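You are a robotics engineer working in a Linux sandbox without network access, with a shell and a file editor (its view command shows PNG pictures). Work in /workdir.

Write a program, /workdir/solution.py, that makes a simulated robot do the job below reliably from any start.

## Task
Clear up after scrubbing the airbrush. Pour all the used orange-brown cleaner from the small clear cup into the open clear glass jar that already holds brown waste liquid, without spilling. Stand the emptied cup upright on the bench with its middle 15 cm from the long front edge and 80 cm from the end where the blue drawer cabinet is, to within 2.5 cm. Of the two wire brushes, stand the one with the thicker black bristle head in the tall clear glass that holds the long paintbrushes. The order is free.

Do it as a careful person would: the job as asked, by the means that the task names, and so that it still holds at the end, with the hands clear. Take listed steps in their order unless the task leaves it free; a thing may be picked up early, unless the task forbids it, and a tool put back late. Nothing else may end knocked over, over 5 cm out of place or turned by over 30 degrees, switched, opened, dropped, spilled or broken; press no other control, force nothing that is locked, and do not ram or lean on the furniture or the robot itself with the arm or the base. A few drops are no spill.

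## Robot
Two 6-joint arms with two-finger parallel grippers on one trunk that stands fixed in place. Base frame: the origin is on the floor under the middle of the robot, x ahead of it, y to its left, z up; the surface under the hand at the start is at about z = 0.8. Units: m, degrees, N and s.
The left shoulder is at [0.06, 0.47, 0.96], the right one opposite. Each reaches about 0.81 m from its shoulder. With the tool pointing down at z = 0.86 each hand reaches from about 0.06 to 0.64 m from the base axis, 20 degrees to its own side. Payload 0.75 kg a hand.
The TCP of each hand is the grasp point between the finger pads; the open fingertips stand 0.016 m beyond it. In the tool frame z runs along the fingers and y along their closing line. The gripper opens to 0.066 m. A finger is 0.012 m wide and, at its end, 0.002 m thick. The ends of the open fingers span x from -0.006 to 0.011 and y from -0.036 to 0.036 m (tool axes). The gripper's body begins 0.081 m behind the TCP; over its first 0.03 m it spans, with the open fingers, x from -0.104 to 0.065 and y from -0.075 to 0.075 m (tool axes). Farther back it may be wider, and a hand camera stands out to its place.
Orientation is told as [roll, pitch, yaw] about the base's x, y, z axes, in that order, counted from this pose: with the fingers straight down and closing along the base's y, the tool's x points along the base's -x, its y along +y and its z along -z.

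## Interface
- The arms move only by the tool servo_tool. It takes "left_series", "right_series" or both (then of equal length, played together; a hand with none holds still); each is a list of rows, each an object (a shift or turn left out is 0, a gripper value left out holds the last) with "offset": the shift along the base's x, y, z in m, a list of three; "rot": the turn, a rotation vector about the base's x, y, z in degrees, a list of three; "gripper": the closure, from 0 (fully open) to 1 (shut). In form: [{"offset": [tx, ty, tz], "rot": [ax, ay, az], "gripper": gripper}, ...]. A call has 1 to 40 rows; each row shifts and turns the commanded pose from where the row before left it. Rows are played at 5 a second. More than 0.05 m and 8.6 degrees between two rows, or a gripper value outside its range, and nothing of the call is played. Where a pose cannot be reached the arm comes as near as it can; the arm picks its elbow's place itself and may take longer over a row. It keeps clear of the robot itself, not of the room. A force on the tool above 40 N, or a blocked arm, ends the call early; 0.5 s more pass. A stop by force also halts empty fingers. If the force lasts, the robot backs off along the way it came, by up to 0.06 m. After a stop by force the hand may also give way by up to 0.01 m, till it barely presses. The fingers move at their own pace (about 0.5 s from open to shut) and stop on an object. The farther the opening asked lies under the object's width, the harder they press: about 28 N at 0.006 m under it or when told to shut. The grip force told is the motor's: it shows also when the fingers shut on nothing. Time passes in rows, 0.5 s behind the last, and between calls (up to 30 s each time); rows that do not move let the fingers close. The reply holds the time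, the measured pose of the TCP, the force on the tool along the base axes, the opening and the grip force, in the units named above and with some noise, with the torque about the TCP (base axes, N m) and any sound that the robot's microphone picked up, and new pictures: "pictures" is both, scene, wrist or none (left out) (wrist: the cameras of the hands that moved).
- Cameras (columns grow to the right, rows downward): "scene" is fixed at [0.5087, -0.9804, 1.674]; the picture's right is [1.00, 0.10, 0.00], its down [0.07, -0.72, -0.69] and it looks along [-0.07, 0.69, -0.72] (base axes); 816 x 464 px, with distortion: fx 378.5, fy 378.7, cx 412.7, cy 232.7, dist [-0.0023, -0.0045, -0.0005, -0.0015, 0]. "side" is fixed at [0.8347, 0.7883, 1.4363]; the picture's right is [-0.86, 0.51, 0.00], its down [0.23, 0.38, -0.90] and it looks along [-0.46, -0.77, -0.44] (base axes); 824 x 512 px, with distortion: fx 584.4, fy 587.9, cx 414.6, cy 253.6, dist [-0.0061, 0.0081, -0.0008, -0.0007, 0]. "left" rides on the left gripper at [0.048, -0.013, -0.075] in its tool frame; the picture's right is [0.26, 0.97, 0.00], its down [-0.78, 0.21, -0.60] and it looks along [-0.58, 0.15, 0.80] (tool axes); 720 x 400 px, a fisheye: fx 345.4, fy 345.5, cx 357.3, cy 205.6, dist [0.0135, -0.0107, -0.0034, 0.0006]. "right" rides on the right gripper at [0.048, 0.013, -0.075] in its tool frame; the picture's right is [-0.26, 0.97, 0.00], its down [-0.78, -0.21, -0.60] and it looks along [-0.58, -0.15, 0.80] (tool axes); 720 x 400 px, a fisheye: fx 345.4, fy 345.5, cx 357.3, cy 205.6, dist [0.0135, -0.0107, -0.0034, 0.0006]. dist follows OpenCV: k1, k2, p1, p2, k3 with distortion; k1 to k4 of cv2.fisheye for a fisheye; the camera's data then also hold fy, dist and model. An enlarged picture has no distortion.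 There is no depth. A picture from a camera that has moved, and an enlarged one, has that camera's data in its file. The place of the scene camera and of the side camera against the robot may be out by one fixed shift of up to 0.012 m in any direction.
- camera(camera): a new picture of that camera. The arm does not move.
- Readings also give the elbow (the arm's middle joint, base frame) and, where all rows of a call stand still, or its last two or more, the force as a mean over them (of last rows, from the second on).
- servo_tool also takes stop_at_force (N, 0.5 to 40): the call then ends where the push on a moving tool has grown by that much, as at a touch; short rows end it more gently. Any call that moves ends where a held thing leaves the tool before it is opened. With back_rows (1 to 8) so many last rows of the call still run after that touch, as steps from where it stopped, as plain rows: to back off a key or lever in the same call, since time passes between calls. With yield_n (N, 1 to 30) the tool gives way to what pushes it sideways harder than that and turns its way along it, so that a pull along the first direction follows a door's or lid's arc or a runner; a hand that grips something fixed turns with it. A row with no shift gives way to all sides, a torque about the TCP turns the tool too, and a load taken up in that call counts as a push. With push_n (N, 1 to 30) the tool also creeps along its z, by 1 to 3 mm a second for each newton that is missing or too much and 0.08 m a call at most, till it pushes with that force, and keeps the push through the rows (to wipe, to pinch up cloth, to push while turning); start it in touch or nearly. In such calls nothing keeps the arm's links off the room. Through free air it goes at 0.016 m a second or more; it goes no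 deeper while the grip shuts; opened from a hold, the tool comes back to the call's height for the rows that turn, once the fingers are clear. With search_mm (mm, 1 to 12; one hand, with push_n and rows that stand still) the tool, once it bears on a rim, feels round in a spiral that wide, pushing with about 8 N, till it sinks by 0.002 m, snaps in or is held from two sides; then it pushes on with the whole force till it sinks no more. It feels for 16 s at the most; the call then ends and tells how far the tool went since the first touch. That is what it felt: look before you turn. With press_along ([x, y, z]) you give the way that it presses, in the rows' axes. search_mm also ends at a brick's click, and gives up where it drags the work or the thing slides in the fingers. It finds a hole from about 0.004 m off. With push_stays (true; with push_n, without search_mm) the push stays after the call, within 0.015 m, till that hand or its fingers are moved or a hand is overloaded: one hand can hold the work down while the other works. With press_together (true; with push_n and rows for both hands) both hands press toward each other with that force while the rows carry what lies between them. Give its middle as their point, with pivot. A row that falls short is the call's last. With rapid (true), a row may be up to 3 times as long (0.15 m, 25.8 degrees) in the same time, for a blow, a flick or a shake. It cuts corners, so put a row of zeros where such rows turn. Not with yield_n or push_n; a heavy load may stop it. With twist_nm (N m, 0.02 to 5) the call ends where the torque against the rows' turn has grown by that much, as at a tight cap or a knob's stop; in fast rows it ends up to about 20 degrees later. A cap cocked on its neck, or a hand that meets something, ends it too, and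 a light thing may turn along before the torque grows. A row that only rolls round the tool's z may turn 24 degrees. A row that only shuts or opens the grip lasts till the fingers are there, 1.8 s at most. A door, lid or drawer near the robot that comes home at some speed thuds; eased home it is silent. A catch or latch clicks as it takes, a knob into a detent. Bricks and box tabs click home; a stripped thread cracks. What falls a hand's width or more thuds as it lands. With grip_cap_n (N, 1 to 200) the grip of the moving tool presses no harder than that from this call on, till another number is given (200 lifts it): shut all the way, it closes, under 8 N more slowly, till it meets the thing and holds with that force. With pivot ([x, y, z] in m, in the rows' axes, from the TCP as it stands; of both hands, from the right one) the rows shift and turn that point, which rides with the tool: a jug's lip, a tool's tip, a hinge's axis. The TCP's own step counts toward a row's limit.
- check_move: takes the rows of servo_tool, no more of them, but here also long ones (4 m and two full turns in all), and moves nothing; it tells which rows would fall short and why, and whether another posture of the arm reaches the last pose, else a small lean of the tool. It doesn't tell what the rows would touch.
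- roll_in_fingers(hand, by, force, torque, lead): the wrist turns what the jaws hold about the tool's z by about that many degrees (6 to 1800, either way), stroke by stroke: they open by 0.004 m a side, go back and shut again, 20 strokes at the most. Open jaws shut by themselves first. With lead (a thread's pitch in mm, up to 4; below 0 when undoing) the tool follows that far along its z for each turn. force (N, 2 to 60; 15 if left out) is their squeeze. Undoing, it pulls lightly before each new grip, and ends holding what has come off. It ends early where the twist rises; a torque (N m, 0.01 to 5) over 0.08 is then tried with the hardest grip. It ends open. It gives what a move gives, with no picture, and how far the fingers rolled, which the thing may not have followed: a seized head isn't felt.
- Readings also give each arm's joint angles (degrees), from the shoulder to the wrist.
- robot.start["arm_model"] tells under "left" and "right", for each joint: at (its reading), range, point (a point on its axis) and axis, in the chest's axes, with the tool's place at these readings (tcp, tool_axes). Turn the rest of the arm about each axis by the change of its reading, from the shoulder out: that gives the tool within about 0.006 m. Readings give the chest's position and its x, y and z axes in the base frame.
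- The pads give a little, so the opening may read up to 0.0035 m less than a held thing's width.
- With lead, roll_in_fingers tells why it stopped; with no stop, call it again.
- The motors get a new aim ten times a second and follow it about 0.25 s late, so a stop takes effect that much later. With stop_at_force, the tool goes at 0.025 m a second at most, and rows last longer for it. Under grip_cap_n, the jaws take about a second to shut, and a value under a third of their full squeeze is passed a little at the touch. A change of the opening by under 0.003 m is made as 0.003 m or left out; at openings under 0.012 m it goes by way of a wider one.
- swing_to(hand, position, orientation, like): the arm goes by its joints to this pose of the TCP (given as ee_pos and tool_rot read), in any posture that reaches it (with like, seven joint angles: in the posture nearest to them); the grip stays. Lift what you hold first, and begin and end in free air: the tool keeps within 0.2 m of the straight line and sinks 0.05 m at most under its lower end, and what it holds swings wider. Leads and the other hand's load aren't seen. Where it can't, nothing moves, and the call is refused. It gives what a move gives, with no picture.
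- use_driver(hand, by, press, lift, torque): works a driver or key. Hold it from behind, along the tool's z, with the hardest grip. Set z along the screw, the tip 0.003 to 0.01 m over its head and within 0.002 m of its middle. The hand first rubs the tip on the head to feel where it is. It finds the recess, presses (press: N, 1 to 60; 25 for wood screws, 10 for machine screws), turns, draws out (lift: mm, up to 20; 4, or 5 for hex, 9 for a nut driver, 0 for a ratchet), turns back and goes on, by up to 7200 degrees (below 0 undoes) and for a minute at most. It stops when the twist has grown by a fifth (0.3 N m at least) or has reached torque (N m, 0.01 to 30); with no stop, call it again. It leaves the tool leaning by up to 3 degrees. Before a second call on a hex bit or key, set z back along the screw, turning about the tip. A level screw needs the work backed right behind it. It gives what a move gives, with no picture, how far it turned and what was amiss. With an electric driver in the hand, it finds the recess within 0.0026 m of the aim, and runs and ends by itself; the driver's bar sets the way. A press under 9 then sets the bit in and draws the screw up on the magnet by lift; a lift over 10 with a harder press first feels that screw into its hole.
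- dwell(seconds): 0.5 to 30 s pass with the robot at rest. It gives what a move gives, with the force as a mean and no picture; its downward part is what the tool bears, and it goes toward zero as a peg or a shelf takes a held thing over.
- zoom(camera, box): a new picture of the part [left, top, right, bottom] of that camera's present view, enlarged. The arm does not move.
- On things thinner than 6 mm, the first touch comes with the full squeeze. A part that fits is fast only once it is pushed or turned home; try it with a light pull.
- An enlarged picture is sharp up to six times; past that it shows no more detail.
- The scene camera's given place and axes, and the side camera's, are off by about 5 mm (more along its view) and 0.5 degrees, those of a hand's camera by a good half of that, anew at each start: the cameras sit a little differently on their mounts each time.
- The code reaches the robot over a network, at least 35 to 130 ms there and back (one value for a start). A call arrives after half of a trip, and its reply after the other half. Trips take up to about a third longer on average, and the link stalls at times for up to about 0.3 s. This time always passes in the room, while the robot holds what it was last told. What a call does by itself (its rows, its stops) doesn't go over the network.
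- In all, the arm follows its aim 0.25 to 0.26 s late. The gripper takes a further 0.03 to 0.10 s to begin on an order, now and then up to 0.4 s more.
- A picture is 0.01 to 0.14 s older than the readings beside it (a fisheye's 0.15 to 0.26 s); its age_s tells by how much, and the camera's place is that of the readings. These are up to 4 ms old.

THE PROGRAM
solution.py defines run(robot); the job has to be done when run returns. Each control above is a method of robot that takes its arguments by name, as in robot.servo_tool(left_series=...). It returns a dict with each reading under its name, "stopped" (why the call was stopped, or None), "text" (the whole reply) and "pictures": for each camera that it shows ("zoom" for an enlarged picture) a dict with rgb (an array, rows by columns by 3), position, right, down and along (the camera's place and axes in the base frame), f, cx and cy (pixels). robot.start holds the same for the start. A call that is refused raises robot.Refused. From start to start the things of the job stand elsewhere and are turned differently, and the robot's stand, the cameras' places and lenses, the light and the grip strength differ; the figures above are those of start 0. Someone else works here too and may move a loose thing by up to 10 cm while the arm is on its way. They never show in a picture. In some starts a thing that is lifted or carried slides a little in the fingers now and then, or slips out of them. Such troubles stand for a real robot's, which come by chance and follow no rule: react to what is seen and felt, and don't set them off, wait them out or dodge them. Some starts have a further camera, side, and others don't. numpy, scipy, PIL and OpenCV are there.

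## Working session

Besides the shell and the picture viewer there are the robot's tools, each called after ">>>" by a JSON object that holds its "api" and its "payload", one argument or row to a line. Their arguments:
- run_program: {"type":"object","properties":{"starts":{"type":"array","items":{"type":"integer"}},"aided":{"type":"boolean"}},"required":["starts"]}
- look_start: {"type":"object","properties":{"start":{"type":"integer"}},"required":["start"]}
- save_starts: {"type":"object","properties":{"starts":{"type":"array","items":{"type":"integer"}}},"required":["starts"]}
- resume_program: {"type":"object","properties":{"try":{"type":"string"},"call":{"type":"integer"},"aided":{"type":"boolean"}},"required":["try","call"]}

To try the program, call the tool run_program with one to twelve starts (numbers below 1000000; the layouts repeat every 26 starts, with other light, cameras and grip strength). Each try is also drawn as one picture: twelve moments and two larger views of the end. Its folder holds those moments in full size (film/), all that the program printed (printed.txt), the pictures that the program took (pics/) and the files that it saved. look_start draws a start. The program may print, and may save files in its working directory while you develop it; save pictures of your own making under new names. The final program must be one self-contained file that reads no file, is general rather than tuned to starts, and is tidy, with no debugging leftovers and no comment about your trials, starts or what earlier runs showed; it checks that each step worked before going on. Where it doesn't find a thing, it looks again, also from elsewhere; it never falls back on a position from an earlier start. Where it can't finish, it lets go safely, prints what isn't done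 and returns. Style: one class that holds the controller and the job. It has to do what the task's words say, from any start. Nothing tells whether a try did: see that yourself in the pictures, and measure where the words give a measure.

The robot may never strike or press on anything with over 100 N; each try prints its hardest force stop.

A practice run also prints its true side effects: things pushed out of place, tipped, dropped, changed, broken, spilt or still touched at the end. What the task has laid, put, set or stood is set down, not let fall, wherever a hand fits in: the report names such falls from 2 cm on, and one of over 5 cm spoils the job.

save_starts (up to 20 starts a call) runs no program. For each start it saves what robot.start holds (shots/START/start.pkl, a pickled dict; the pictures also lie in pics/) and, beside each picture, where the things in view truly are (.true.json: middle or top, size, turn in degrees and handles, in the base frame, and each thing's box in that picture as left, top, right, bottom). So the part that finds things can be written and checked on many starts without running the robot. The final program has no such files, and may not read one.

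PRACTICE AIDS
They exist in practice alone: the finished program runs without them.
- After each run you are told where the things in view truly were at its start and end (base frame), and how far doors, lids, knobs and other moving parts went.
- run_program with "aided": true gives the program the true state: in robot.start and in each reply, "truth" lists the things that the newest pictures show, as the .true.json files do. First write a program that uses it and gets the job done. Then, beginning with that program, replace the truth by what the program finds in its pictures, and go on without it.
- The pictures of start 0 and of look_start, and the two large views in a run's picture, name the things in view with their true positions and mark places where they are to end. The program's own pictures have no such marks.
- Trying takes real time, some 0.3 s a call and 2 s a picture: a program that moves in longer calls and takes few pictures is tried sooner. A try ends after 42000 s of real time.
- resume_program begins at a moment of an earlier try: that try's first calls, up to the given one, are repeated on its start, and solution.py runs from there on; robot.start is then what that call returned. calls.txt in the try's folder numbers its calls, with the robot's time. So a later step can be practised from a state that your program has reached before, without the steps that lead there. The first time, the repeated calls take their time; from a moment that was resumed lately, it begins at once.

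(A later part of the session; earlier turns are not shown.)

```bash
cd /workdir && cat src/e_find.py
```

```text
    # ------------------------------------------------------------ finding things

    def take_stock(self):
        """Calibrate, chart the bench, and find the things of the job."""
        views = self.survey()
        step = self.plane[1, 0, 0] - self.plane[0, 0, 0]
        wood = wood_chart(views, self.plane)
        top = morph(morph(wood, cv2.MORPH_OPEN, 0.009 / step), cv2.MORPH_CLOSE, 0.03 / step)
        normals, offsets = zip(first_edge(top, self.plane), first_edge(top.T, self.plane.swapaxes(0, 1)))
        self.goal = np.r_[np.linalg.solve(normals, np.add(offsets, [FROM_FRONT, FROM_END])), BENCH]
        _, patches, sizes, _ = cv2.connectedComponentsWithStats(morph(~wood, cv2.MORPH_OPEN, 1).astype(np.uint8))
        bare = (patches == 0) | (sizes[patches, cv2.CC_STAT_AREA] * step ** 2 < 0.0005)
        bare &= self.plane[..., :2] @ normals[0] > offsets[0]
        self.bare = cv2.distanceTransform(bare.astype(np.uint8), cv2.DIST_L2, 3) * step
        self.missing = ["jar", "glass", "cup", "brush"]
        for name in self.missing[:]:
            self.locate(name, views, grid(*WORKSPACE, 0.005).reshape(-1, 3))

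    def pictures_of(self, name, spot, cameras):
        """Enlarged pictures of a spot where a thing may be; a hand with the brush in it has no free view."""
        radius, height = OUTLINES[name]
        radius = 0.05 if name == "brush" else radius + 0.012
        cameras = [camera for camera in cameras if camera in self.fixed or self.arms[camera].held != "brush"]
        return self.close_ups(cameras, spot + np.vstack([circle(radius, 0), circle(radius, 1.2 * height)]))

    def examine(self, name, spot, views, hand=None):
        """Measure a thing near a spot in enlarged pictures, or None; a working hand's camera counts most.

        A missing thing has to show in two pictures; for one that is expected there, one clear picture will do.
        """
        if len(views) < 1 + (name in self.missing):
            return None
        fits = [best_fit(name, [view], spot, 0.014) for view in views]
        spots, scores = np.array([fit.spot for fit in fits]), np.array([fit.score for fit in fits])
        sights = unit(spot + OUTLINES[name][1] / 2 * Z - [view.place for view in views])
        agree = norm(np.cross(spots[:, None] - spots, sights)) < 0.008
        second, first = np.sort(np.c_[0 * scores, agree * scores])[:, -2:].T
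        support = (first + 3 * second) / 4 if name in self.missing else np.maximum((first + second) / 2, 0.85 * scores)
        if support.max() < LEAST_FIT[name]:
            return None
        trust = agree[np.argmax(support + 0.01 * (agree @ scores))] * np.clip(scores / LEAST_FIT[name] - 0.8, 0, 0.4)
        trust *= [8 if view.camera == hand else 1 for view in views]
        weights = trust[:, None, None] * (np.eye(2) - sights[:, :2, None] * sights[:, None, :2])
        place = np.r_[np.linalg.solve(weights.sum(0), apply(weights, spots[:, :2]).sum(0)), BENCH]
        return Record(place=place, axis=fits[trust.argmax()].axis, views=[views[k] for k in np.flatnonzero(trust)])

    def inspect(self, name, spot):
        """Examine a spot from where the cameras are and, if that leaves doubt, from above it."""
        views = self.pictures_of(name, spot, self.errors)
        found = self.examine(name, spot, views)
        idle = [hand for hand in self.nearer_hands(spot) if not self.arms[hand].held]
        if found or not idle:
            return found
        self.make_way(idle[0], spot)
        for stand in spot + circle(0.07, 0, 3):
            self.watch(idle[0], spot, stand)
            self.look(idle[0])
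            views += self.pictures_of(name, spot, idle[:1])
        self.park(idle[0], spot)
        return self.examine(name, spot, views)

    def locate(self, name, views, spots):
        """Try the spots where these pictures suggest a missing thing; tell whether it was at one of them."""
        for other, place in self.places.items():
            if other not in self.missing:
                spots = spots[norm(spots - place) > OUTLINES[other][0] + 0.005]
        for spot in likely_spots(name, views, spots):
            found = self.inspect(name, spot)
            if found and name == "brush":
                self.handle = wire_way(found.views, found.place, found.axis)
            if found and name == "glass":
                self.paintbrushes = paintbrush_sides(views + found.views, found.place)
            if found and (name != "brush" or self.handle is not None):
                self.places[name] = found.place
                self.missing.remove(name)
                return True
        return False

    def look_round(self, target, stands):
        """Whole pictures of a place from all cameras, and from the hands above each of these stands."""
        views = []
        for hand in HANDS:
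            self.rise(hand, max(BENCH + 0.28 - self.pose(hand)[0][2], 0))
            self.park(hand, target)
        for hand in [hand for hand in HANDS if self.arms[hand].held != "cup"]:
            for stand in stands:
                self.watch(hand, target, stand)
                views.append(self.look(hand))
            self.park(hand, target)
        return views + [self.look(hand) for hand in HANDS] + [self.picture(camera) for camera in self.fixed]

    def find(self, name):
        """Search for a missing thing: near where it was last, then from other places and all over the bench."""
        low, high = np.array(WORKSPACE)
        spots = grid(low, high, 0.005).reshape(-1, 3)
        centre = self.places.get(name, spots.mean(0))
        for reach, stands in ((0.16, circle(0.12, 0, 2)), (0.25, circle(0.2, 0, 3)), (1.5, circle(0.3, 0, 4))):
            if self.locate(name, self.look_round(centre, centre + stands), spots[norm(spots - centre) < reach]):
                return
        raise RuntimeError(f"the {name} is nowhere to be seen")

    def review(self, name):
        """Make sure where a thing is that no hand holds; search for it if it has gone."""
        if name in self.places and name not in self.missing and not self.inspect(name, self.places[name]):
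            self.lose(name)
        if name in self.missing:
            self.find(name)

    def lose(self, name):
        if name not in self.missing:
            self.missing.append(name)

    def confirm(self, name, hand):
        """Check that a thing is still where it was, and refine its place for this hand."""
        spot = self.places[name]
        found = self.examine(name, spot, self.pictures_of(name, spot, self.errors), hand)
        if not found or norm(found.place - spot) > 0.012:
            self.lose(name)
            raise RuntimeError(f"the {name} is no longer where it was")
        if len(found.views) > 1 or found.views[0].camera == hand:
            self.places[name] = found.place
        if name == "brush":
            wire = wire_way(found.views, found.place, found.axis)
            if wire is not None and wire @ self.handle > np.cos(25 * DEG):
                self.handle = wire
            elif abs(found.axis @ self.handle) < np.cos(25 * DEG):
                self.lose(name)
                raise RuntimeError("the brush has turned")

    def see_cup_in_hand(self, hand):
        """Measure how the cup sits in the fingers; tell whether its floor shows, as it does when empty."""
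        self.insist("cup")
        arm, (place, rot) = self.arms[hand], self.pose(hand)
        view, = self.close_ups([hand], place + rot @ arm.load.mean(0) + box(*[(-0.025, 0.025)] * 3, 1))
        view.free = None
        seat, score = cup_seat(view, place, rot, arm.seat)
        if score < 0.3:
            raise RuntimeError("the cup does not show clearly in the fingers")
        arm.seat = seat
        foot, cup_rot = seated_cups(seat, place, rot)
        return outline_fit([view], CUP_FLOOR, foot + box(*[(-0.001, 0.001)] * 3, 0.0005), 0.0002, cup_rot)[0].max() > 0.45

    def see_bristles(self, hand):
        """How far the black of the held brush's head reaches along the gap between the fingers."""
        place, rot = self.pose(hand)
        plane = place + (FINGERTIP + grid((-0.016, -0.01), (0.016, 0.01), 0.0001, 0)) @ rot.T
        view, = self.close_ups([hand], plane.reshape(-1, 3))
        level = blur(flatten(view, plane)[0].max(-1), 2)
        return 0.0001 * np.sum(np.median(level[:160, 85:115], 1) < 0.15 * np.percentile(level, 90))

    def see_brush_in_hand(self, hand):
        """Check that the brush sits as it was gripped; in doubt, look again against another background."""
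        for _ in range(2):
            self.insist("brush")
            if abs(self.see_bristles(hand) - self.bristles) < 0.0035:
                return
            self.rise(hand, 0.02)
        self.arms[hand].seat = None
        raise RuntimeError("the brush has slid in the fingers")

    def see_brush_in_glass(self):
        """Tell whether the upright brush's head shows in the glass: from where the cameras are, or from above."""
        glass = self.places["glass"]
        hand = min(HANDS, key=lambda hand: norm(self.pose(hand)[0] - glass))
        heads = box((-0.024, 0.024), (-0.024, 0.024), (0.08, 0.102), 0.002)
        heads = heads[norm(heads[:, :2]) < GLASS_RADIUS - HEAD_RADIUS]
        for stand in [None, *(glass + circle(0.04, 0, 3)), *(glass - circle(0.12, 0, 3))]:
            if stand is not None:
                self.watch(hand, glass + 0.1 * Z, stand)
            views = self.close_ups(self.errors, glass + 1.5 * heads - 0.045 * Z)
            if views and head_fit(views, glass + heads, unit(heads * [1.5, 1.5, 1]))[0].max() > LEAST_FIT["brush"]:
                return True
        return False
```

```bash
cd /workdir && cat src/f_job.py
```

```text
    # ------------------------------------------------------------ taking and leaving

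    def holder(self, name):
        """The hand that still holds a thing, going by its opening, or None."""
        for hand, arm in self.arms.items():
            if arm.held == name:
                if GRIPS[name].least < self.opening(hand) < GRIPS[name].most:
                    return hand
                arm.held, arm.load = None, np.zeros((0, 3))
                self.places[name] = np.r_[self.pose(hand)[0][:2], BENCH]
                self.lose(name)
        return None

    def insist(self, name):
        if not self.holder(name):
            raise RuntimeError(f"the {name} is not in the hand")

    def seize(self, hand, name, shape):
        """Shut the fingers on a thing, given as points in the room, and lift it a little."""
        arm = self.arms[hand]
        self.grip(hand, 0, GRIPS[name].force)
        place, rot = self.pose(hand)
        arm.held, arm.load, arm.pickup = name, (shape - place) @ rot, rot
        self.insist(name)
        del self.places[name]
        if name == "brush":
            self.bristles = self.see_bristles(hand)
        self.rise(hand, 0.045, 0.008)
        self.insist(name)

    def release(self, hand, spot):
        arm = self.arms[hand]
        self.insist(arm.held)
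        self.grip(hand, GRIPS[arm.held].ready, GRIPS[arm.held].force)
        self.places[arm.held] = spot
        arm.held, arm.load = None, np.zeros((0, 3))

    def free_spots(self, near):
        """Spots of bare wood with room around them, the nearest first."""
        spots = grid(*WORKSPACE, 0.03).reshape(-1, 3)
        spots = spots[self.elbow_room(spots) > 0.04]
        return spots[np.argsort(norm(spots - near))[:160]]

    # ------------------------------------------------------------ the brush

    def brush_grip(self, head, rot, final):
        """The TCP's place with the fingertips on the bench beside the head; beside its tip for the final grip."""
        tips = apply(rot[..., None, :, :], FINGERTIP + box((-0.006, 0.006), (-0.005, 0.005), (0, 0), 1))
        pinch = rot @ (FINGERTIP - HEAD_RADIUS * Z - 0.008 * final * X)
        return head - pinch * [1, 1, 0] - tips[..., 2:].min(-2) * Z

    def brush_postures(self, hand, head, rot, final, margin=0.0):
        """Joint angles for these grips on a lying brush, and their clearance; none where out of reach."""
        place = self.brush_grip(head, rot, final)
        q = np.stack([self.solve(hand, stop, rot) for stop in (place + 0.045 * Z, place, stand_off(place, rot, 0.01),
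                                                               stand_off(place, rot, 0.06))], 1)
        fits = passable(self.arms[hand], q, margin)
        gap = np.full(len(q), -1.0)
        for part in np.array_split(np.flatnonzero(fits), fits.sum() // 200 + 1):
            gap[part] = self.clearance(hand, q[part], ["bench", "brush"], 0.04, np.zeros((0, 3))).min(-1)
        return q[:, 1], gap

    def glass_gap(self, points):
        """How far points are from the glass's wall and from the paintbrushes in it."""
        local = points - self.places["glass"]
        wall = np.hypot(norm(local[..., :2]) - GLASS_RADIUS, np.maximum(local[..., 2] - GLASS_HEIGHT, 0)) - 0.0015
        return np.minimum(wall, paintbrush_gap(local, self.paintbrushes))

    def way_in(self, hand, head):
        """The path that lowers a brush, held at a slant with its head here, deepest into the glass, and its cost; or None."""
        arm, mouth = self.arms[hand], self.places["glass"] + GLASS_HEIGHT * Z
        free = -unit(self.paintbrushes.mean(0))
        brush = brush_shape(head, X @ aim(0.0, BRUSH_SLANT))
        shape = np.vstack([hand_shape(GRIPS["brush"].ready), brush])
        heading, slope, lean = combinations(angle_about(Z, X, free) + np.arange(-70, 71, 10) * DEG,
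                                            np.array([-22, -11, 0, 8, 14, 20, 25]) * DEG, np.array([-12, 0, 12]) * DEG)
        rots = aim(heading, BRUSH_SLANT - np.pi / 2 + slope, lean)
        spots = around(mouth, 0.012, 0.004)

        def options(anchor, heights):
            k, spot, height = combinations(range(len(rots)), range(len(spots)), heights)
            place = spots[spot] + height[:, None] * Z - rots[k] @ anchor
            q = self.solve(hand, place, rots[k])
            keep = slack(arm, q) > 0
            gap = np.ones(len(q))
            for part in np.array_split(shape[np.argsort(-shape[:, 2])], 36):
                k, place, q = k[keep], place[keep], q[keep]
                gap = np.minimum(gap[keep], self.glass_gap(place[:, None] + part @ inv(rots[k])).min(-1))
                foot = place + rots[k] @ brush[-1] - mouth
                keep = (gap > 0.004) & (norm(foot[:, :2]) < GLASS_RADIUS - 0.006)
            return place[keep], rots[k[keep]], q[keep], gap[keep], foot[keep]

        above, above_rot, above_q, above_gap, above_foot = options(brush[9], [0.05])
        outside = self.solve(hand, above + 0.06 * free + 0.005 * Z, above_rot)
        for side in turn(Z, np.radians([70, -70])) @ free:
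            outside = np.where(slack(arm, outside)[:, None] > 0, outside, self.solve(hand, above + 0.05 * side, above_rot))
        entry_cost = norm(above_foot[:, :2] - 0.005 * free[:2]) - 2 * np.minimum(above_gap, 0.012)
        entry_cost += np.where(slack(arm, outside) > 0, 0.04 * strain(outside) + 0.04 * strain(above_q), np.inf)
        if not np.isfinite(entry_cost).any():
            return None
        inside, rot, q, gap, foot = options(FINGERTIP, [-0.018, -0.015, -0.012, -0.009, -0.005, 0.002, 0.015])
        cost = foot[:, 2] - 1.5 * np.minimum(gap, 0.006) + 0.03 * strain(q)
        for k in np.argsort(cost)[np.unique((np.linspace(0, 1, 150, endpoint=False) ** 3 * len(cost)).astype(int))[:len(cost)]]:
            j = np.argmin(entry_cost + 0.02 * norm(above_q - q[k]))
            over = np.vstack([outside[j], self.line(hand, above[j], above_rot[j], 0.008, start=outside[j])])
            down = self.line(hand, inside[k], rot[k], 0.005, start=above_q[j])
            path = np.vstack([over, down])
            if (passable(arm, path) and self.clearance(hand, path[::3], ["glass"], load=brush).min() > 0.01
                    and self.glass_gap(self.body(hand, path, GRIPS["brush"].ready, brush)).min() > 0.0035):
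                return Record(cost=cost[k] + 0.2 * entry_cost[j], over=over, down=down)
        return None

    def plan_way_in(self, hand):
        way = self.way_in(hand, self.arms[hand].seat)
        if not way:
            raise RuntimeError("there is no clear way into the glass")
        return way

    def inserter(self):
        """The hand that can lower the brush deeper into the glass; one that holds it ready keeps it if it can."""
        rot = aim(0.0, BRUSH_SLANT)
        head = (HEAD_RADIUS * Z - self.brush_grip(np.zeros(3), rot, True)) @ rot
        ways = {hand: self.way_in(hand, head) for hand in HANDS}
        merit = [0.02 * self.brush_ready(hand) - way.cost if way else 0 for hand, way in ways.items()]
        return HANDS[choose("neither hand can get into the glass", merit, [way is not None for way in ways.values()])]

    def brush_ready(self, hand):
        """Whether a hand holds the brush in the slanted grip that takes it into the glass."""
        return self.holder("brush") == hand and self.arms[hand].seat is not None

    def plan_brush_grip(self, inserter):
        """The inserting hand's slanted grip if the brush lies right for it, else any hand's grip."""
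        head, heading = self.places["brush"], angle_about(Z, X, self.handle)
        rot = aim(np.array([heading]), BRUSH_SLANT)
        if self.brush_postures(inserter, head, rot, True)[1][0] > 0.004:
            return Record(hand=inserter, rot=rot[0], final=True)
        flip, skew, tilt, lean = np.radians(combinations([0, 180], range(-36, 37, 12), range(-36, 46, 9), range(-24, 25, 6)))
        rot = aim(heading + flip + skew, tilt, lean)
        q, gap = map(np.concatenate, zip(*[self.brush_postures(hand, head, rot, False) for hand in HANDS]))
        awkward = np.tile(0.12 * lean ** 2 + 0.03 * skew ** 2 + 0.002 * np.abs(tilt) + 0.0003 * flip, 2) + 0.05 * strain(q)
        hand, k = divmod(choose("the brush lies where no hand gets at it", np.minimum(gap, 0.02) - awkward,
                                gap > 0.004), len(rot))
        return Record(hand=HANDS[hand], rot=rot[k], final=False)

    def take_brush(self, inserter):
        """Pick the lying brush up by its head."""
        grip = self.plan_brush_grip(inserter)
        hand, rot, arm = grip.hand, grip.rot, self.arms[grip.hand]
        place = self.brush_grip(self.places["brush"], rot, grip.final)
        self.make_way(hand, self.places["brush"])
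        self.grip(hand, 0.04)
        self.travel(hand, self.solve(hand, stand_off(place, rot, 0.06), rot))
        self.look(hand)
        for distance in (0.06, 0.01):
            self.move(hand, stand_off(place, rot, distance), rot, 0.008, 0.005)
            handle = self.handle
            self.confirm("brush", hand)
            rot = turn(Z, angle_about(Z, handle, self.handle)) @ rot
            place = self.brush_grip(self.places["brush"], rot, grip.final)
        self.grip(hand, 0.018 + HEAD_LENGTH * abs(self.handle @ rot[:, 1]))
        self.move(hand, stand_off(place, rot, 0), rot, 0.004, 0.002)
        self.settle(hand, place, rot)
        head, handle = self.places["brush"] + HEAD_RADIUS * Z, unit(np.cross(Z, rot[:, 1]))
        arm.seat = (head - place) @ rot if grip.final else None
        self.seize(hand, "brush", brush_shape(head, handle * np.sign(handle @ self.handle)))

    def lay_brush(self, inserter):
        """Lay the held brush on bare wood, turned so that the inserting hand can take it at a slant."""
        hand = self.holder("brush")
        arm, here = self.arms[hand], self.pose(hand)[0]
        spots = self.free_spots(here)
        spot, heading = combinations(np.arange(len(spots)), HEADINGS[::2])
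        head, handle = spots[spot], turn(Z, heading) @ X
        rots = turn(Z, heading - angle_about(Z, X, arm.pickup @ (arm.load[-1] - arm.load[0]))) @ arm.pickup
        q, gap = self.brush_postures(hand, head, rots, False)
        slanted, slanted_gap = self.brush_postures(inserter, head, aim(heading, BRUSH_SLANT), True, 7 * DEG)
        ease = np.clip(np.minimum(slack(arm, q), slack(self.arms[inserter], slanted)), 0, 0.3) - strain(q) - strain(slanted)
        merit = (np.minimum(gap, 0.02) + 2 * np.clip(slanted_gap, -0.02, 0.02) + 0.05 * ease
                 + 0.2 * np.minimum(self.elbow_room(head), 0.07) - 0.02 * norm(head - here) - 0.002 * norm(q - self.joints(hand)))
        k = choose("there is no room to lay the brush down", merit, gap > 0.008,
                   self.elbow_room(head + 0.08 * handle) > 0.02, norm((head - here)[:, :2]) > 0.025)
        place = self.pose(hand, q[k])[0]
        self.travel(hand, self.solve(hand, place + 0.045 * Z, rots[k]))
        self.move(hand, place + 0.012 * Z, rots[k], 0.008, 0.003)
        self.settle(hand, place + 0.002 * Z, rots[k])
        self.release(hand, head[k])
        self.handle = handle[k]
        self.rise(hand, 0.06)
        self.grip(hand, FULL_OPENING)
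        self.confirm("brush", hand)

    def fetch_brush(self):
        """Take the brush, and lay it anew if need be, till the inserting hand holds it ready; return that hand."""
        inserter = self.inserter()
        for _ in range(6):
            if self.brush_ready(inserter):
                return inserter
            if self.holder("brush"):
                self.lay_brush(inserter)
            else:
                self.take_brush(inserter)
        raise RuntimeError("the brush could not be turned for the glass")

    def insert_brush(self, hand):
        """Lower the held brush into the glass as far as the fingers fit, let it go and withdraw."""
        self.make_way(hand, self.places["glass"] + GLASS_HEIGHT / 2 * Z)
        self.confirm("glass", hand)
        self.travel(hand, self.plan_way_in(hand).over[0])
        self.look(hand)
        self.confirm("glass", hand)
        self.see_brush_in_hand(hand)
        way = self.plan_way_in(hand)
        self.travel(hand, way.over[0])
        self.go(hand, way.over)
        self.confirm("glass", hand)
        self.see_brush_in_hand(hand)
        self.go(hand, way.down[:-4], chunk=7)
        for q in way.down[[-5, -1]]:
            self.move(hand, *self.pose(hand, q), 0.003, 0.002)
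        self.release(hand, self.places["glass"])
        self.lose("brush")
        self.go(hand, np.vstack([way.over, way.down])[-2::-1])
        self.grip(hand, FULL_OPENING)

    def stand_brush(self):
        if "brush" in self.missing and "brush" in self.places and norm(self.places["brush"] - self.places["glass"]) < 0.04:
            if self.see_brush_in_glass():
                return
        self.review("brush")
        self.insert_brush(self.fetch_brush())
        if not self.see_brush_in_glass():
            raise RuntimeError("the brush does not show in the glass")

    # ------------------------------------------------------------ the cup

    def cup_pose(self, hand, foot, seat):
        """The best pose of the TCP for a cup that stands at foot and has this seat in the fingers."""
        arm, rot = self.arms[hand], aim(HEADINGS, *seat[3:])
        place = foot + CUP_HEIGHT * Z - rot @ seat[:3]
        q = np.stack([self.solve(hand, place + height * Z, rot) for height in (0, 0.03, 0.06)], 1)
        gap = self.clearance(hand, q[:, 0], ["bench", "cup"], GRIPS["cup"].ready)
        k = choose("the hand finds no room at the cup", np.minimum(gap, 0.025) - 0.005 * np.abs(q[:, 0, 5])
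                   + 0.05 * np.minimum(slack(arm, q).min(-1), 0.15) - 0.03 * strain(q[:, 0]), passable(arm, q), gap > 0)
        return place[k], rot[k]

    def take_cup(self):
        """Pick the cup up by its rim, unless it is held already; return the hand."""
        if self.holder("cup"):
            return self.holder("cup")
        self.put_down()
        hand = self.nearer_hands(self.places.get("jar", self.goal))[0]
        self.make_way(hand, self.places["cup"])
        reach = norm((self.places["cup"] - self.arms[hand].points[1])[:2])
        seat = np.r_[CUP_RIM, np.interp(reach, *CUP_SLANTS), 0.0]
        place, rot = self.cup_pose(hand, self.places["cup"], seat)
        self.travel(hand, self.solve(hand, stand_off(place, rot, 0.08), rot))
        self.look(hand)
        self.confirm("cup", hand)
        self.grip(hand, GRIPS["cup"].ready)
        self.move(hand, stand_off(place, rot, 0.02), rot, 0.01, 0.003)
        self.confirm("cup", hand)
        foot = self.places["cup"]
        place = foot + CUP_HEIGHT * Z - rot @ CUP_RIM
        self.move(hand, place + 0.018 * Z, rot, 0.006, 0.002)
        self.move(hand, place, rot, 0.004, 0.0015)
        self.arms[hand].seat = seat
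        self.seize(hand, "cup", foot + np.vstack([circle(0.014, 0, 8), circle(CUP_RADIUS, CUP_HEIGHT, 8)]))
        self.see_cup_in_hand(hand)
        return hand

    def pouring_path(self, hand):
        """Joint angles that tip the held cup about its lip, which comes down to the jar's mouth.

        The cup tips straight away from the hand, or a little askew where the jar is far off.
        """
        arm = self.arms[hand]
        heading, skew = (angle[:, None] for angle in combinations(HEADINGS, np.radians([-36, -18, 0, 18, 36])))
        tip, ahead = np.arange(0, 120, 7) * DEG, turn(Z, heading) @ X
        height = JAR_HEIGHT + np.interp(tip / DEG, [0, 50, 90], [0.04, 0.02, 0.003])
        lip = self.places["jar"] + height[:, None] * Z + 0.005 * ahead
        rim = lip + CUP_RADIUS * (np.sin(tip)[:, None] * Z - np.cos(tip)[:, None] * ahead)
        rot = turn(Z, heading) @ turn(Y, tip) @ aim(skew, *arm.seat[3:])
        q = self.solve(hand, rim - rot @ arm.seat[:3], rot)
        fits, gap = passable(arm, q), np.full(len(q), -1.0)
        gap[fits] = [self.clearance(hand, path, ["jar", "bench"]).min() for path in q[fits]]
        merit = (np.minimum(gap, 0.03) + 0.1 * np.minimum(slack(arm, q).min(-1), 0.25) - 0.05 * strain(q).max(-1)
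                 - 0.004 * norm(q[:, 0] - self.joints(hand)) - 0.05 * np.abs(np.diff(q, axis=1)).max((1, 2))
                 - 0.06 * np.abs(skew[:, 0]))
        return q[choose("there is no room to pour", merit, gap > 0)]

    def empty_cup(self):
        """Pour in one brisk turn, since a dribble scatters drops, and let the cup drain."""
        hand = self.take_cup()
        self.make_way(hand, self.places["jar"])
        self.confirm("jar", hand)
        place, rot = self.pose(hand, self.pouring_path(hand)[0])
        self.carry(hand, (place + 0.015 * Z, rot))
        self.look(hand)
        self.see_cup_in_hand(hand)
        self.confirm("jar", hand)
        self.move(hand, *self.pose(hand, self.pouring_path(hand)[2]), 0.005, 0.003)
        self.confirm("jar", hand)
        path = self.pouring_path(hand)
        self.move(hand, *self.pose(hand, path[2]), 0.005, 0.002)
        self.go(hand, path[3:], chunk=18)
        self.reading = self.robot.dwell(seconds=3)
        self.go(hand, path[-2::-1], chunk=18)
        self.rise(hand, 0.015)
        if not self.see_cup_in_hand(hand):
            raise RuntimeError("the cup does not look empty")

    def set_cup_down(self, hand, spot):
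        arm = self.arms[hand]
        place, rot = self.cup_pose(hand, spot, arm.seat)
        self.carry(hand, (place + 0.045 * Z, rot))
        self.move(hand, place + 0.015 * Z, rot, 0.008, 0.003)
        self.look(hand)
        self.see_cup_in_hand(hand)
        rot = aim(angle_about(Z, Y, rot[:, 1]), *arm.seat[3:])
        place = spot + CUP_HEIGHT * Z - rot @ arm.seat[:3]
        self.move(hand, place + 0.008 * Z, rot, 0.004, 0.002)
        self.settle(hand, place + 0.001 * Z, rot)
        self.release(hand, spot)
        self.rise(hand, 0.06, 0.008)
        self.grip(hand, FULL_OPENING)

    def stand_cup(self):
        hand = self.take_cup()
        spots = around(self.goal, PLACE_TOLERANCE / 2, 0.003)
        self.set_cup_down(hand, spots[np.argmax(np.minimum(self.elbow_room(spots), 0.03) - 0.5 * norm(spots - self.goal))])
        self.watch(hand, self.goal, self.goal - 0.1 * X)
        self.look(hand)
        self.confirm("cup", hand)
        if norm(self.places["cup"] - self.goal) > PLACE_TOLERANCE:
            raise RuntimeError("the cup stands beside its place")

    # ------------------------------------------------------------ the whole job

    def nearer_hands(self, point):
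        return sorted(HANDS, key=lambda hand: norm(self.arms[hand].points[1] - point))

    def make_way(self, hand, target):
        """Park the other hand with its camera on the place where this one is to work."""
        other = HANDS[1 - HANDS.index(hand)]
        self.park(other, target)
        self.look(other)

    def back_off(self):
        """After a trouble: note what has left the hands, and lift the fingers off the bench or out of the glass."""
        self.reading = self.robot.dwell(seconds=1.5)
        for hand, arm in self.arms.items():
            if arm.held:
                self.holder(arm.held)
            height = self.pose(hand)[0][2] - BENCH
            if not arm.held and height < 0.06:
                self.grip(hand, self.opening(hand) + 0.012)
                self.rise(hand, 0.07 - height)
            elif arm.held != "cup" and self.clearance(hand, self.joints(hand), ["bench"]) < 0:
                self.rise(hand, 0.11)
            if not arm.held:
                self.grip(hand, FULL_OPENING)

    def attempt(self, step, tries, needs=()):
        """Do a step, once the things that it needs are where they should be; after a trouble, back off and try again."""
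        for count in range(tries):
            try:
                if count:
                    self.back_off()
                for name in needs:
                    self.review(name)
                step()
                return True
            except (RuntimeError, self.robot.Refused) as trouble:
                print(f"Trouble: {trouble}.")
        return False

    def put_down(self):
        """Set down on bare wood whatever an unfinished step has left in a hand."""
        if self.holder("brush"):
            self.lay_brush(self.holder("brush"))
        hand = self.holder("cup")
        if hand:
            spots = self.free_spots(self.arms[hand].points[1] + 0.35 * X)
            self.set_cup_down(hand, spots[choose("there is no room for the cup", 0, self.elbow_room(spots) > 0.07)])

    def clear_hands(self):
        self.put_down()
        for hand in HANDS:
            self.park(hand)
            self.grip(hand, FULL_OPENING)

    def run(self):
        steps = [("standing the brush in the glass", self.stand_brush, 6, ["glass", "jar"]),
                 ("emptying the cup", self.empty_cup, 5, ["jar", "cup"]),
                 ("standing the cup at its place", self.stand_cup, 4, ["cup"])]
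        ready = self.attempt(self.take_stock, 2)
        left = [part for part, *plan in steps if not (ready and self.attempt(*plan))]
        if not self.attempt(self.clear_hands, 3):
            left.append("clearing the hands")
        print("Not done: " + "; ".join(left) + "." if left else "The job is done.")


def run(robot):
    Cleanup(robot).run()
```

```bash
cd /workdir && cat src/c_shapes.py; cat dev0.py exp7.py exp10.py exp11.py lg.sh sims.sh
```

```text
# ---------------------------------------------------------------- shapes in pictures

def sample(view, image, points, pixels=None):
    """An image's values where a picture shows these points, and whether it does; the image may be scaled."""
    pixels = project(view, points) if pixels is None else pixels
    seen = in_picture(view, pixels)
    u, v = np.moveaxis(pixels * seen[..., None] + 0.5, -1, 0)
    if view.free is not None:
        seen &= view.free[v.astype(int), u.astype(int)] > 0
    rows, columns = np.divide(image.shape[:2], view.rgb.shape[:2])
    return image[(v * rows).astype(int), (u * columns).astype(int)], seen


def rescaled(view, point, detail):
    """The picture with pixels no finer than this length at a point, and their true length."""
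    length = norm(point - view.place) / view.focal[0]
    factor = min(1, length / detail)
    return cv2.resize(view.rgb, None, fx=factor, fy=factor, interpolation=cv2.INTER_AREA), length / factor


def edges(view, point, detail):
    """How clearly, and which way, a line runs through each pixel, as a vector of the doubled angle."""
    tones = blur(shades(rescaled(view, point, detail)[0]), 0.6)
    across, down = cv2.Sobel(tones, -1, 1, 0) / 8, cv2.Sobel(tones, -1, 0, 1) / 8
    tensor = blur(np.stack([across ** 2 - down ** 2, 2 * across * down, across ** 2 + down ** 2], -1).sum(2), 0.7)
    return tensor[..., :2] / (tensor[..., 2:] + 0.025 ** 2)


def outline(profile, eye, count):
    """Points on a round thing's rings and sides, for each of these eyes, and the line's way at each."""
    ring = np.vstack([circle(*ring, 2 * count) for ring in profile.rings])
    points, ways = [ring + 0 * eye[:, None]], [unit(np.cross(Z, ring)) + 0 * eye[:, None]]
    for (low, bottom, high, top), side in product(profile.walls, (-1, 1)):
        flare = (high - low) / (top - bottom)
        graze = np.arccos(np.clip((low + flare * (eye[:, 2] - bottom)) / norm(eye[:, :2]), -1, 1))
        out = (turn(Z, angle_about(Z, X, eye) + side * graze) @ X)[:, None]
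        points.append(out * np.linspace(low, high, count)[:, None] + np.linspace(bottom, top, count)[:, None] * Z)
        ways.append(np.repeat(flare * out + Z, count, 1))
    return np.concatenate(points, 1), np.concatenate(ways, 1)


def outline_fit(views, profile, feet, detail, rots=np.eye(3), count=16):
    """How well a round thing's lines, at each of these poses, lie on lines of the pictures."""
    rots = np.broadcast_to(rots, (len(feet), 3, 3))
    total, shown = np.zeros((2, len(views), len(feet)))
    for number, view in enumerate(views):
        lines = edges(view, feet.mean(0), detail)
        for part in np.array_split(np.arange(len(feet)), len(feet) // 1000 + 1):
            points, ways = outline(profile, apply(inv(rots[part]), view.place - feet[part]), count)
            points = feet[part, None] + points @ inv(rots[part])
            pixels = project(view, points)
            u, v = np.moveaxis(project(view, points + 0.001 * ways @ inv(rots[part])) - pixels, -1, 0)
            line, seen = sample(view, lines, points, pixels)
            agree = (line[..., 0] * (v * v - u * u) - 2 * line[..., 1] * u * v) / (u * u + v * v + 1e-9)
            total[number, part], shown[number, part] = (agree * seen).mean(-1), seen.mean(-1)
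    return total, shown


def seated_cups(seats, place, rot):
    """The feet and turns of cups that have these seats in a hand."""
    rots = rot @ inv(aim(0.0, seats[..., 3], seats[..., 4]))
    return place + seats[..., :3] @ rot.T - CUP_HEIGHT * rots[..., 2], rots


def cup_seat(view, place, rot, known):
    """How a hand's picture shows the cup to sit in its fingers, and how well; the search narrows on several leads."""
    spread = np.array([0.004, 0.0015, 0.004, 7 * DEG, 5 * DEG])
    leads, scatter = known[None], np.random.default_rng(0)
    for width in 0.7 ** np.arange(9):
        seats = np.vstack([leads, known, np.resize(leads, (1500, 5)) + width * spread * scatter.normal(size=(1500, 5))])
        feet, rots = seated_cups(seats, place, rot)
        score = outline_fit([view], CUP_CLOSE_UP, feet, max(0.0002, 0.0008 * width), rots, 12)[0][0]
        order = np.argsort(0.02 * norm((seats - known) / spread) - score)[:30]
        leads = seats[order]
    return leads[0], score[order[0]]


def tone(view, point, sigma):
    """A picture's brightness on a log scale, smoothed over this length at a point."""
    image, length = rescaled(view, point, sigma / 2)
    return np.log(blur(image.max(-1).astype(np.float32), sigma / length) + 8)


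def dark_spots(views, points):
    """How much the pictures agree that something small and black is at these points."""
    total, shown = 0.0, 1.0
    for view in views:
        level = tone(view, points.mean(0), 0.005)
        uu, uv, vv = (cv2.Sobel(level, -1, *order) / 4 for order in ((2, 0), (1, 1), (0, 2)))
        pit, seen = sample(view, (uu + vv) / 2 - np.hypot((uu - vv) / 2, uv), points)
        total, shown = total + np.tanh(pit / 0.03) * seen, shown + seen
    return total / shown


def head_fit(views, heads, ways):
    """How clearly a black bristle head, at each of these middles and ways, stands out on all four sides."""
    heads, ways = (part[:, None] for part in np.broadcast_arrays(heads, ways))
    sign, spread = (part[:, None] for part in combinations([-1, 1], [-0.75, -0.25, 0.25, 0.75]))
    total, shown = np.zeros((2, len(views), len(heads)))
    for number, view in enumerate(views):
        level, sight = tone(view, heads.mean((0, 1)), 0.0007), unit(heads - view.place)
        across = unit(np.cross(sight, ways))
        along = np.cross(across, sight)
        bulge = 0.9 * HEAD_RADIUS * np.abs((sight * ways).sum(-1, keepdims=True))
        sides = sign * HEAD_RADIUS * across + spread * HEAD_LENGTH / 2 * ways
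        ends = sign * (HEAD_LENGTH / 2 * ways + bulge * along) + 0.6 * spread * HEAD_RADIUS * across
        fringe = np.clip(2.2 * norm(heads.mean((0, 1)) - view.place) / view.focal[0], 0.0016, 0.003)
        rim, out = heads + np.hstack([sides, ends]), fringe * np.hstack([sign * across, sign * along])
        (inner, seen), (outer, _) = sample(view, level, rim - out), sample(view, level, rim + out)
        contrast = (np.tanh(outer - inner) * seen).reshape(-1, 4, 4).mean(-1)
        total[number], shown[number] = (contrast.mean(-1) + contrast.min(-1)) / 2, seen.mean(-1)
    return total, shown


def wire_way(views, head, axis):
    """The way, near a lying head's axis, in which the glitter of its twisted wire runs; or None."""
    ways = circle(1, 0, 900)
    plane = head + 0.003 * Z + np.arange(0.016, 0.07, 0.0003)[:, None, None] * ways
    evidence = np.zeros(len(ways))
    for view in views:
        image, seen = flatten(view, plane)
        level = blur(shades(image)[..., 0], 0.8)
        ripple = cv2.blur(np.abs(level - cv2.blur(level, (1, 7))), (3, 13)) * morph(seen, cv2.MORPH_ERODE, 4)
        glitter = np.quantile(np.max([np.roll(ripple, k, 1) for k in range(-8, 9, 2)], 0), 0.4, axis=0) + 0.004
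        evidence += np.maximum(np.log(glitter / np.quantile(glitter, 0.85)), 0)
    evidence *= np.abs(ways @ axis) > np.cos(25 * DEG)
    ahead = ways @ ways[evidence.argmax()] > 0
    if evidence.max() < 0.7 + evidence[~ahead].max():
        return None
    return unit(ways[ahead & (evidence > 0.8 * evidence.max())].mean(0))


def best_fit(name, views, spot, reach):
    """Where near a spot of the bench the pictures show a thing best, and how well: all of them, and the clearest."""
    for step in (0.002, 0.0007):
        spots = around(spot, reach, step)
        if name == "brush":
            number, heading = combinations(range(len(spots)), HEADINGS[:18])
            spots, axes = spots[number], turn(Z, heading) @ X
            total, shown = head_fit(views, spots + HEAD_RADIUS * Z, axes)
        else:
            axes, (total, shown) = 0 * spots + Z, outline_fit(views, PROFILES[name], spots, 0.0003 + step / 2)
        score = total.sum(0) / (0.8 * shown.sum(0) + 0.2)
        best = score.argmax()
        spot, reach = spots[best], step
    return Record(spot=spot, axis=axes[best], score=score[best], clearest=np.sort(total[:, best])[-4:].mean())


def brown_share(views, points):
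    """How much of what the pictures show at these points is brown."""
    colours = np.vstack([rgb[seen] for rgb, seen in (sample(view, view.rgb, points) for view in views)])
    return np.sum(wooden(colours) & (colours[:, 0] > 1.2 * colours[:, 1])) / (len(colours) + 1)


def likely_spots(name, views, spots):
    """The few spots, of all these, where whole pictures show something like a thing; the likeliest first.

    Brown speaks for a spot: the liquid or the wood under a clear thing, and the wood around the brush's head.
    """
    if name == "brush":
        leads, ring = peaks(spots, dark_spots(views, spots + HEAD_RADIUS * Z), 0.025, 24), circle(0.022, 0)
    else:
        total, shown = outline_fit(views, PROFILES[name], spots, 0.002, count=6)
        leads, ring = peaks(spots, total.sum(0) / (shown.sum(0) + 1), 0.025, 5), circle(OUTLINES[name][0] / 2, 0.014)
    fits = [best_fit(name, views, spots[k], 0.006) for k in leads]
    fits.sort(key=lambda fit: -fit.score - fit.clearest - 0.5 * brown_share(views, fit.spot + ring))
    return [fit.spot for fit in fits[:3]]


def paintbrush_sides(views, foot):
    """The sides of the glass to which paintbrushes lean."""
    sides, heights = circle(1, 0, 60), np.linspace(0.1, 0.175, 16)[:, None]
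    points = foot + sides[:, None] * paintbrush_radius(heights) + heights * Z
    paint, seen = np.swapaxes([sample(view, painted(view.rgb), points) for view in views], 0, 1)
    weight = seen.sum(-1) + 1e-3
    share = np.exp((np.log((paint & seen).sum(-1) / weight + 0.1) * weight).sum(0) / weight.sum(0))
    return sides[share >= (share.min() + share.max()) / 2]


def wood_chart(views, plane):
    """Where most of the pictures, weighted by their sharpness, show wood."""
    votes = np.zeros(plane.shape[:2])
    for view in views:
        image, seen = flatten(view, plane)
        votes += (wooden(image) - 0.5) * seen * ((view.place[2] - BENCH) * view.focal[0] / norm(plane - view.place) ** 2) ** 2
    return votes > 0


def first_edge(top, plane):
    """The straight edge where the bench's top begins along the first axis: its inward normal and offset."""
    crossing = np.flatnonzero(top.sum(0) > 0.6 * top.sum(0).max())
    points = plane[top.argmax(0)[crossing], crossing, :2]
    dx, dy, x, y = cv2.fitLine((1000 * points).astype(np.float32), cv2.DIST_L1, 0, 0.01, 0.0001).ravel()
    normal = np.array([-dy, dx], float)
    normal *= np.sign(normal @ (plane[1, 0] - plane[0, 0])[:2])
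    offset = normal @ [x, y] / 1000
    if np.mean(np.abs(points @ normal - offset) < 0.005) < 0.5 or top[0].mean() > 0.3:
        raise RuntimeError("an edge of the bench does not show")
    return normal, offset


def peaks(points, score, apart, most):
    """The numbers of the best points that lie this far from each other."""
    score, found = score.copy(), []
    while len(found) < most and np.isfinite(score.max()):
        found.append(score.argmax())
        score[norm(points - points[found[-1]]) < apart] = -np.inf
    return found


def around(point, reach, step):
    return grid(point - reach, point + reach + step / 2, step, point[2]).reshape(-1, 3)




import pickle, time, sys, traceback
np.set_printoptions(precision=4, suppress=True, linewidth=200)
LOG = open('log.txt', 'w')
def log(*a): print(*a, file=LOG, flush=True)
class Spy:
    def __init__(s, r): s.r = r; s.start = r.start; s.Refused = r.Refused; s.calls = [('start', {}, r.start)]; s.t = 0
    def __getattr__(s, n):
        def f(**k):
            r = getattr(s.r, n)(**k); s.calls.append((n, k, {**r, 'pictures': {c: {**p, 'rgb': None} for c, p in r.get('pictures', {}).items()}})); s.t = r.get('time', s.t)
            if r.get('stopped'): log('   STOP call', len(s.calls) - 1, r['stopped'])
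            for l in r['text'].split('\n'):
                if n in ('servo_tool', 'dwell') and not l.startswith(('left', 'right', 'chest', 'time', 'stop')): log('   TEXT call', len(s.calls) - 1, l[:200])
            return r
        return f
    def truth(s, name):
        for n, k, r in s.calls[::-1]:
            for x in r.get('truth') or []:
                if x['name'] == name: return x
def show(c, h, tag):
    p, R = c.pose(h); r = c.reading
    log(f'{tag} call {len(c.robot.calls)-1} t {r["time"]}', p, 'q', np.round(c.joints(h) / DEG), 'F', r[h + '_wrist_force'], 'w', r[h + '_width'], r[h + '_finger_force'])
def errs(c):
    for h in HANDS: log('  err', h, np.round(c.errors[h][:9] / DEG, 1), np.round(c.errors[h][9:] * 1e3, 1))
NAMES = {'cup': 'small plastic cup', 'jar': 'waste jar', 'glass': 'tall glass', 'brush': 'big cleaning brush'}
NOSIDE = False
def at(c): return f'[{len(c.robot.calls) - 1} t{c.robot.t:.0f}]'
def true_place(c, name):
    t = c.robot.truth(NAMES[name])
    if not t: return np.zeros(3), X, {'yaw': 0, 'tilt': 0, 'centre': np.zeros(3), 'foot_top_z': 0}
    p = np.r_[t['centre'][:2], BENCH]; d = turn(Z, (t['yaw'] - 90) * DEG) @ X
    if name == 'brush': p = p - .0355 * d
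    return p, d, t
def wrap(owner, name, after=None, before=None):
    f = owner[name] if isinstance(owner, dict) else getattr(owner, name)
    def g(*a, **k):
        if before: before(*a, **k)
        r = f(*a, **k)
        if after: after(r, *a, **k)
        return r
    owner.__setitem__(name, g) if isinstance(owner, dict) else setattr(owner, name, g)
FITS = []; CUR = []
wrap(globals(), 'best_fit', lambda r, n, V, *a: FITS.append((V[0].camera[:2] if len(V) == 1 else len(V), r)))
def flush(p):
    o = ' | '.join(f'{k} {((f.spot - p)[:2] * 1e3).round()} {f.score:.2f}' for k, f in (FITS if len(FITS) < 8 else sorted(FITS, key=lambda x: -x[1].score - x[1].clearest)[:5])); FITS.clear(); return o
wrap(globals(), 'likely_spots', lambda r, n, *a: log(at(CUR[0]), 'likely', n, flush(true_place(CUR[0], n)[0])))
def ex(r, c, n, spot, views, hand=None):
    p = true_place(c, n)[0]; log(at(c), 'examine', n, hand, ((spot - p)[:2] * 1e3).round(), '->', r and ((r.place - p)[:2] * 1e3).round(), ':', flush(p))
wrap(Cleanup, 'examine', ex)
wrap(globals(), 'wire_way', lambda r, V, h, a: log('     wire', r is not None and round(angle_about(Z, true_place(CUR[0], 'brush')[1], r) / DEG)))
wrap(globals(), 'paintbrush_sides', lambda r, *a: log('     sides', np.sort((angle_about(Z, X, r) / DEG - true_place(CUR[0], 'glass')[2]['yaw'] + 20) % 360 - 20).round().astype(int)))
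LAST = {}
wrap(globals(), 'outline_fit', lambda r, V, P, *a, **k: LAST.__setitem__(id(P), r[0].max()))
wrap(globals(), 'head_fit', lambda r, V, *a: LAST.__setitem__('head', {v.camera[:2]: round(float(x), 2) for v, x in zip(V, r[0].max(1))}))
def intool(c, h, n):
    p, R = c.pose(h); t = true_place(c, n)[2]; return f'w {c.opening(h)}' if not t['foot_top_z'] else f'{((t["centre"] - p) @ R * 1e3).round()} tilt {t["tilt"]} z {t["foot_top_z"]} w {c.opening(h)}'
wrap(Cleanup, 'see_cup_in_hand', lambda r, c, h: log(at(c), 'cup in hand', (c.arms[h].seat * [1e3, 1e3, 1e3, 57.3, 57.3]).round(), f'{LAST[id(CUP_CLOSE_UP)]:.2f} floor {LAST[id(CUP_FLOOR)]:.2f}', intool(c, h, 'cup')))
wrap(Cleanup, 'see_bristles', lambda r, c, h: log(at(c), 'bristles', round(r * 1e3, 1), intool(c, h, 'brush')))
wrap(Cleanup, 'see_brush_in_glass', lambda r, c: log(at(c), 'in glass', r, LAST['head']))
wrap(Cleanup, 'seize', lambda r, c, h, n, s: log(at(c), 'seized', h, n, intool(c, h, n)))
wrap(Cleanup, 'release', None, lambda c, h, s: log(at(c), 'release', h, intool(c, h, c.arms[h].held)))
_print = print
def print(*a, **k):
    if 'file' not in k and CUR:
        e = sys.exc_info()[1]; _print(at(CUR[0]), 'PRINT', *a, '/'.join(x.name for x in traceback.extract_tb(e.__traceback__)[1:] if x.name != 'g') if e else '', file=LOG, flush=True)
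    _print(*a, **k)
def run(robot):
    spy = Spy(robot); t = time.time()
    if NOSIDE: spy.start = {**spy.start, 'pictures': {k: v for k, v in spy.start['pictures'].items() if k != 'side'}}
    try: CUR[:] = [Cleanup(spy)]; CUR[0].run()
    except Exception: log(traceback.format_exc()); _print(traceback.format_exc()[-400:])
    finally:
        import resource
        errs(CUR[0]); log('real', time.time() - t, 'cpu', time.process_time(), 'MB', resource.getrusage(0).ru_maxrss / 1e3, 'goal', CUR[0].goal)
        if type(robot).__name__ != 'Replay': pickle.dump(spy.calls, open('calls.pkl', 'wb'))

NOSIDE = True
DONE = set()
def shift(c, n):
    if n in DONE or n not in c.places: return
    DONE.add(n); rng = np.random.default_rng(int(c.places[n][0] * 1e6))
    for _ in range(999):
        d = turn(Z, rng.uniform(0, 7)) @ X * rng.uniform(.04, .1); p = c.places[n] + d
        ok = {'cup': d[0] + d[1] < -.03, 'jar': .3 < p[0] < .52 and p[1] < -.12, 'glass': .3 < p[0] < .52 and p[1] > .02, 'brush': .36 < p[0] < .5}[n]
        if ok and all(norm(p - o) > .09 for k, o in c.places.items() if k != n):
            log(at(c), 'SHIFT', n, (d[:2] * 1e3).round()); c.places[n] = p; return
wrap(Cleanup, 'take_brush', None, lambda c, *a: shift(c, 'brush'))
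wrap(Cleanup, 'insert_brush', None, lambda c, *a: shift(c, 'glass'))
wrap(Cleanup, 'take_cup', lambda r, c: shift(c, 'jar'), lambda c: shift(c, 'cup'))

def run(robot):
    spy = Spy(robot); c = restore(spy); h = c.holder('brush')
    def rep(tag):
        c.reading = spy.dwell(seconds=.5); p, R = c.pose(h); t = None
        for cam in ('scene', 'side', HANDS[1 - HANDS.index(h)]):
            if cam in c.first and c.close_ups([cam], p + box(*[(-.08, .08)] * 3, 1)):
                t = [x for x in spy.calls[-1][2].get('truth') or [] if x['name'] == 'big cleaning brush']
                if t: break
        log(tag, c.reading['time'], c.opening(h), t and (((t[0]['centre'] - p) @ R * 1e3).round(1), t[0]['tilt'], t[0]['yaw']), c.see_bristles(h))
    try:
        P = np.array([.42, -.25 if h == 'right' else .3, 1.0]); R0 = aim(180 * DEG, -45 * DEG) if 0 else aim(100 * DEG, -45 * DEG)
        c.rise(h, .1); c.travel(h, c.solve(h, P, R0)); c.move(h, P, R0, .01, .002); q0 = c.joints(h)
        rep('start')
        for k in range(3): c.reading = spy.dwell(seconds=30); rep('dwell')
        for k in range(8):
            q = q0 + np.radians([0, 0, 0, 30, -30, -150 * np.sign(q0[5])])
            c.go(h, c.sweep(h, c.joints(h), q)); c.go(h, c.sweep(h, c.joints(h), q0)); c.move(h, P, R0, .01, .002); rep('swing')
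    except Exception: log(traceback.format_exc()[-300:])
#!/bin/bash
# lg.sh RUN [pattern] : short log
grep -v "^  err" /workdir/runs/$1/log.txt | sed 's/\. / /g;s/\.\]/]/g;s/  */ /g;s/\[ /[/g' | grep -E "${2:-.}" | cut -c1-${W:-170}
#!/bin/bash
# sims.sh SEED : all layouts offline, short lines in v/s.txt
cd /workdir; python3 sim.py $1 $(seq 0 12) > v/s1.txt 2>&1 & python3 sim.py $1 $(seq 13 25) > v/s2.txt 2>&1; wait; cat v/s1.txt v/s2.txt | sed 's/tilt /t/g;s/lean /l/g;s/hd /h/g;s/gap /g/g;s/:brush/:b/g' > v/s.txt
```

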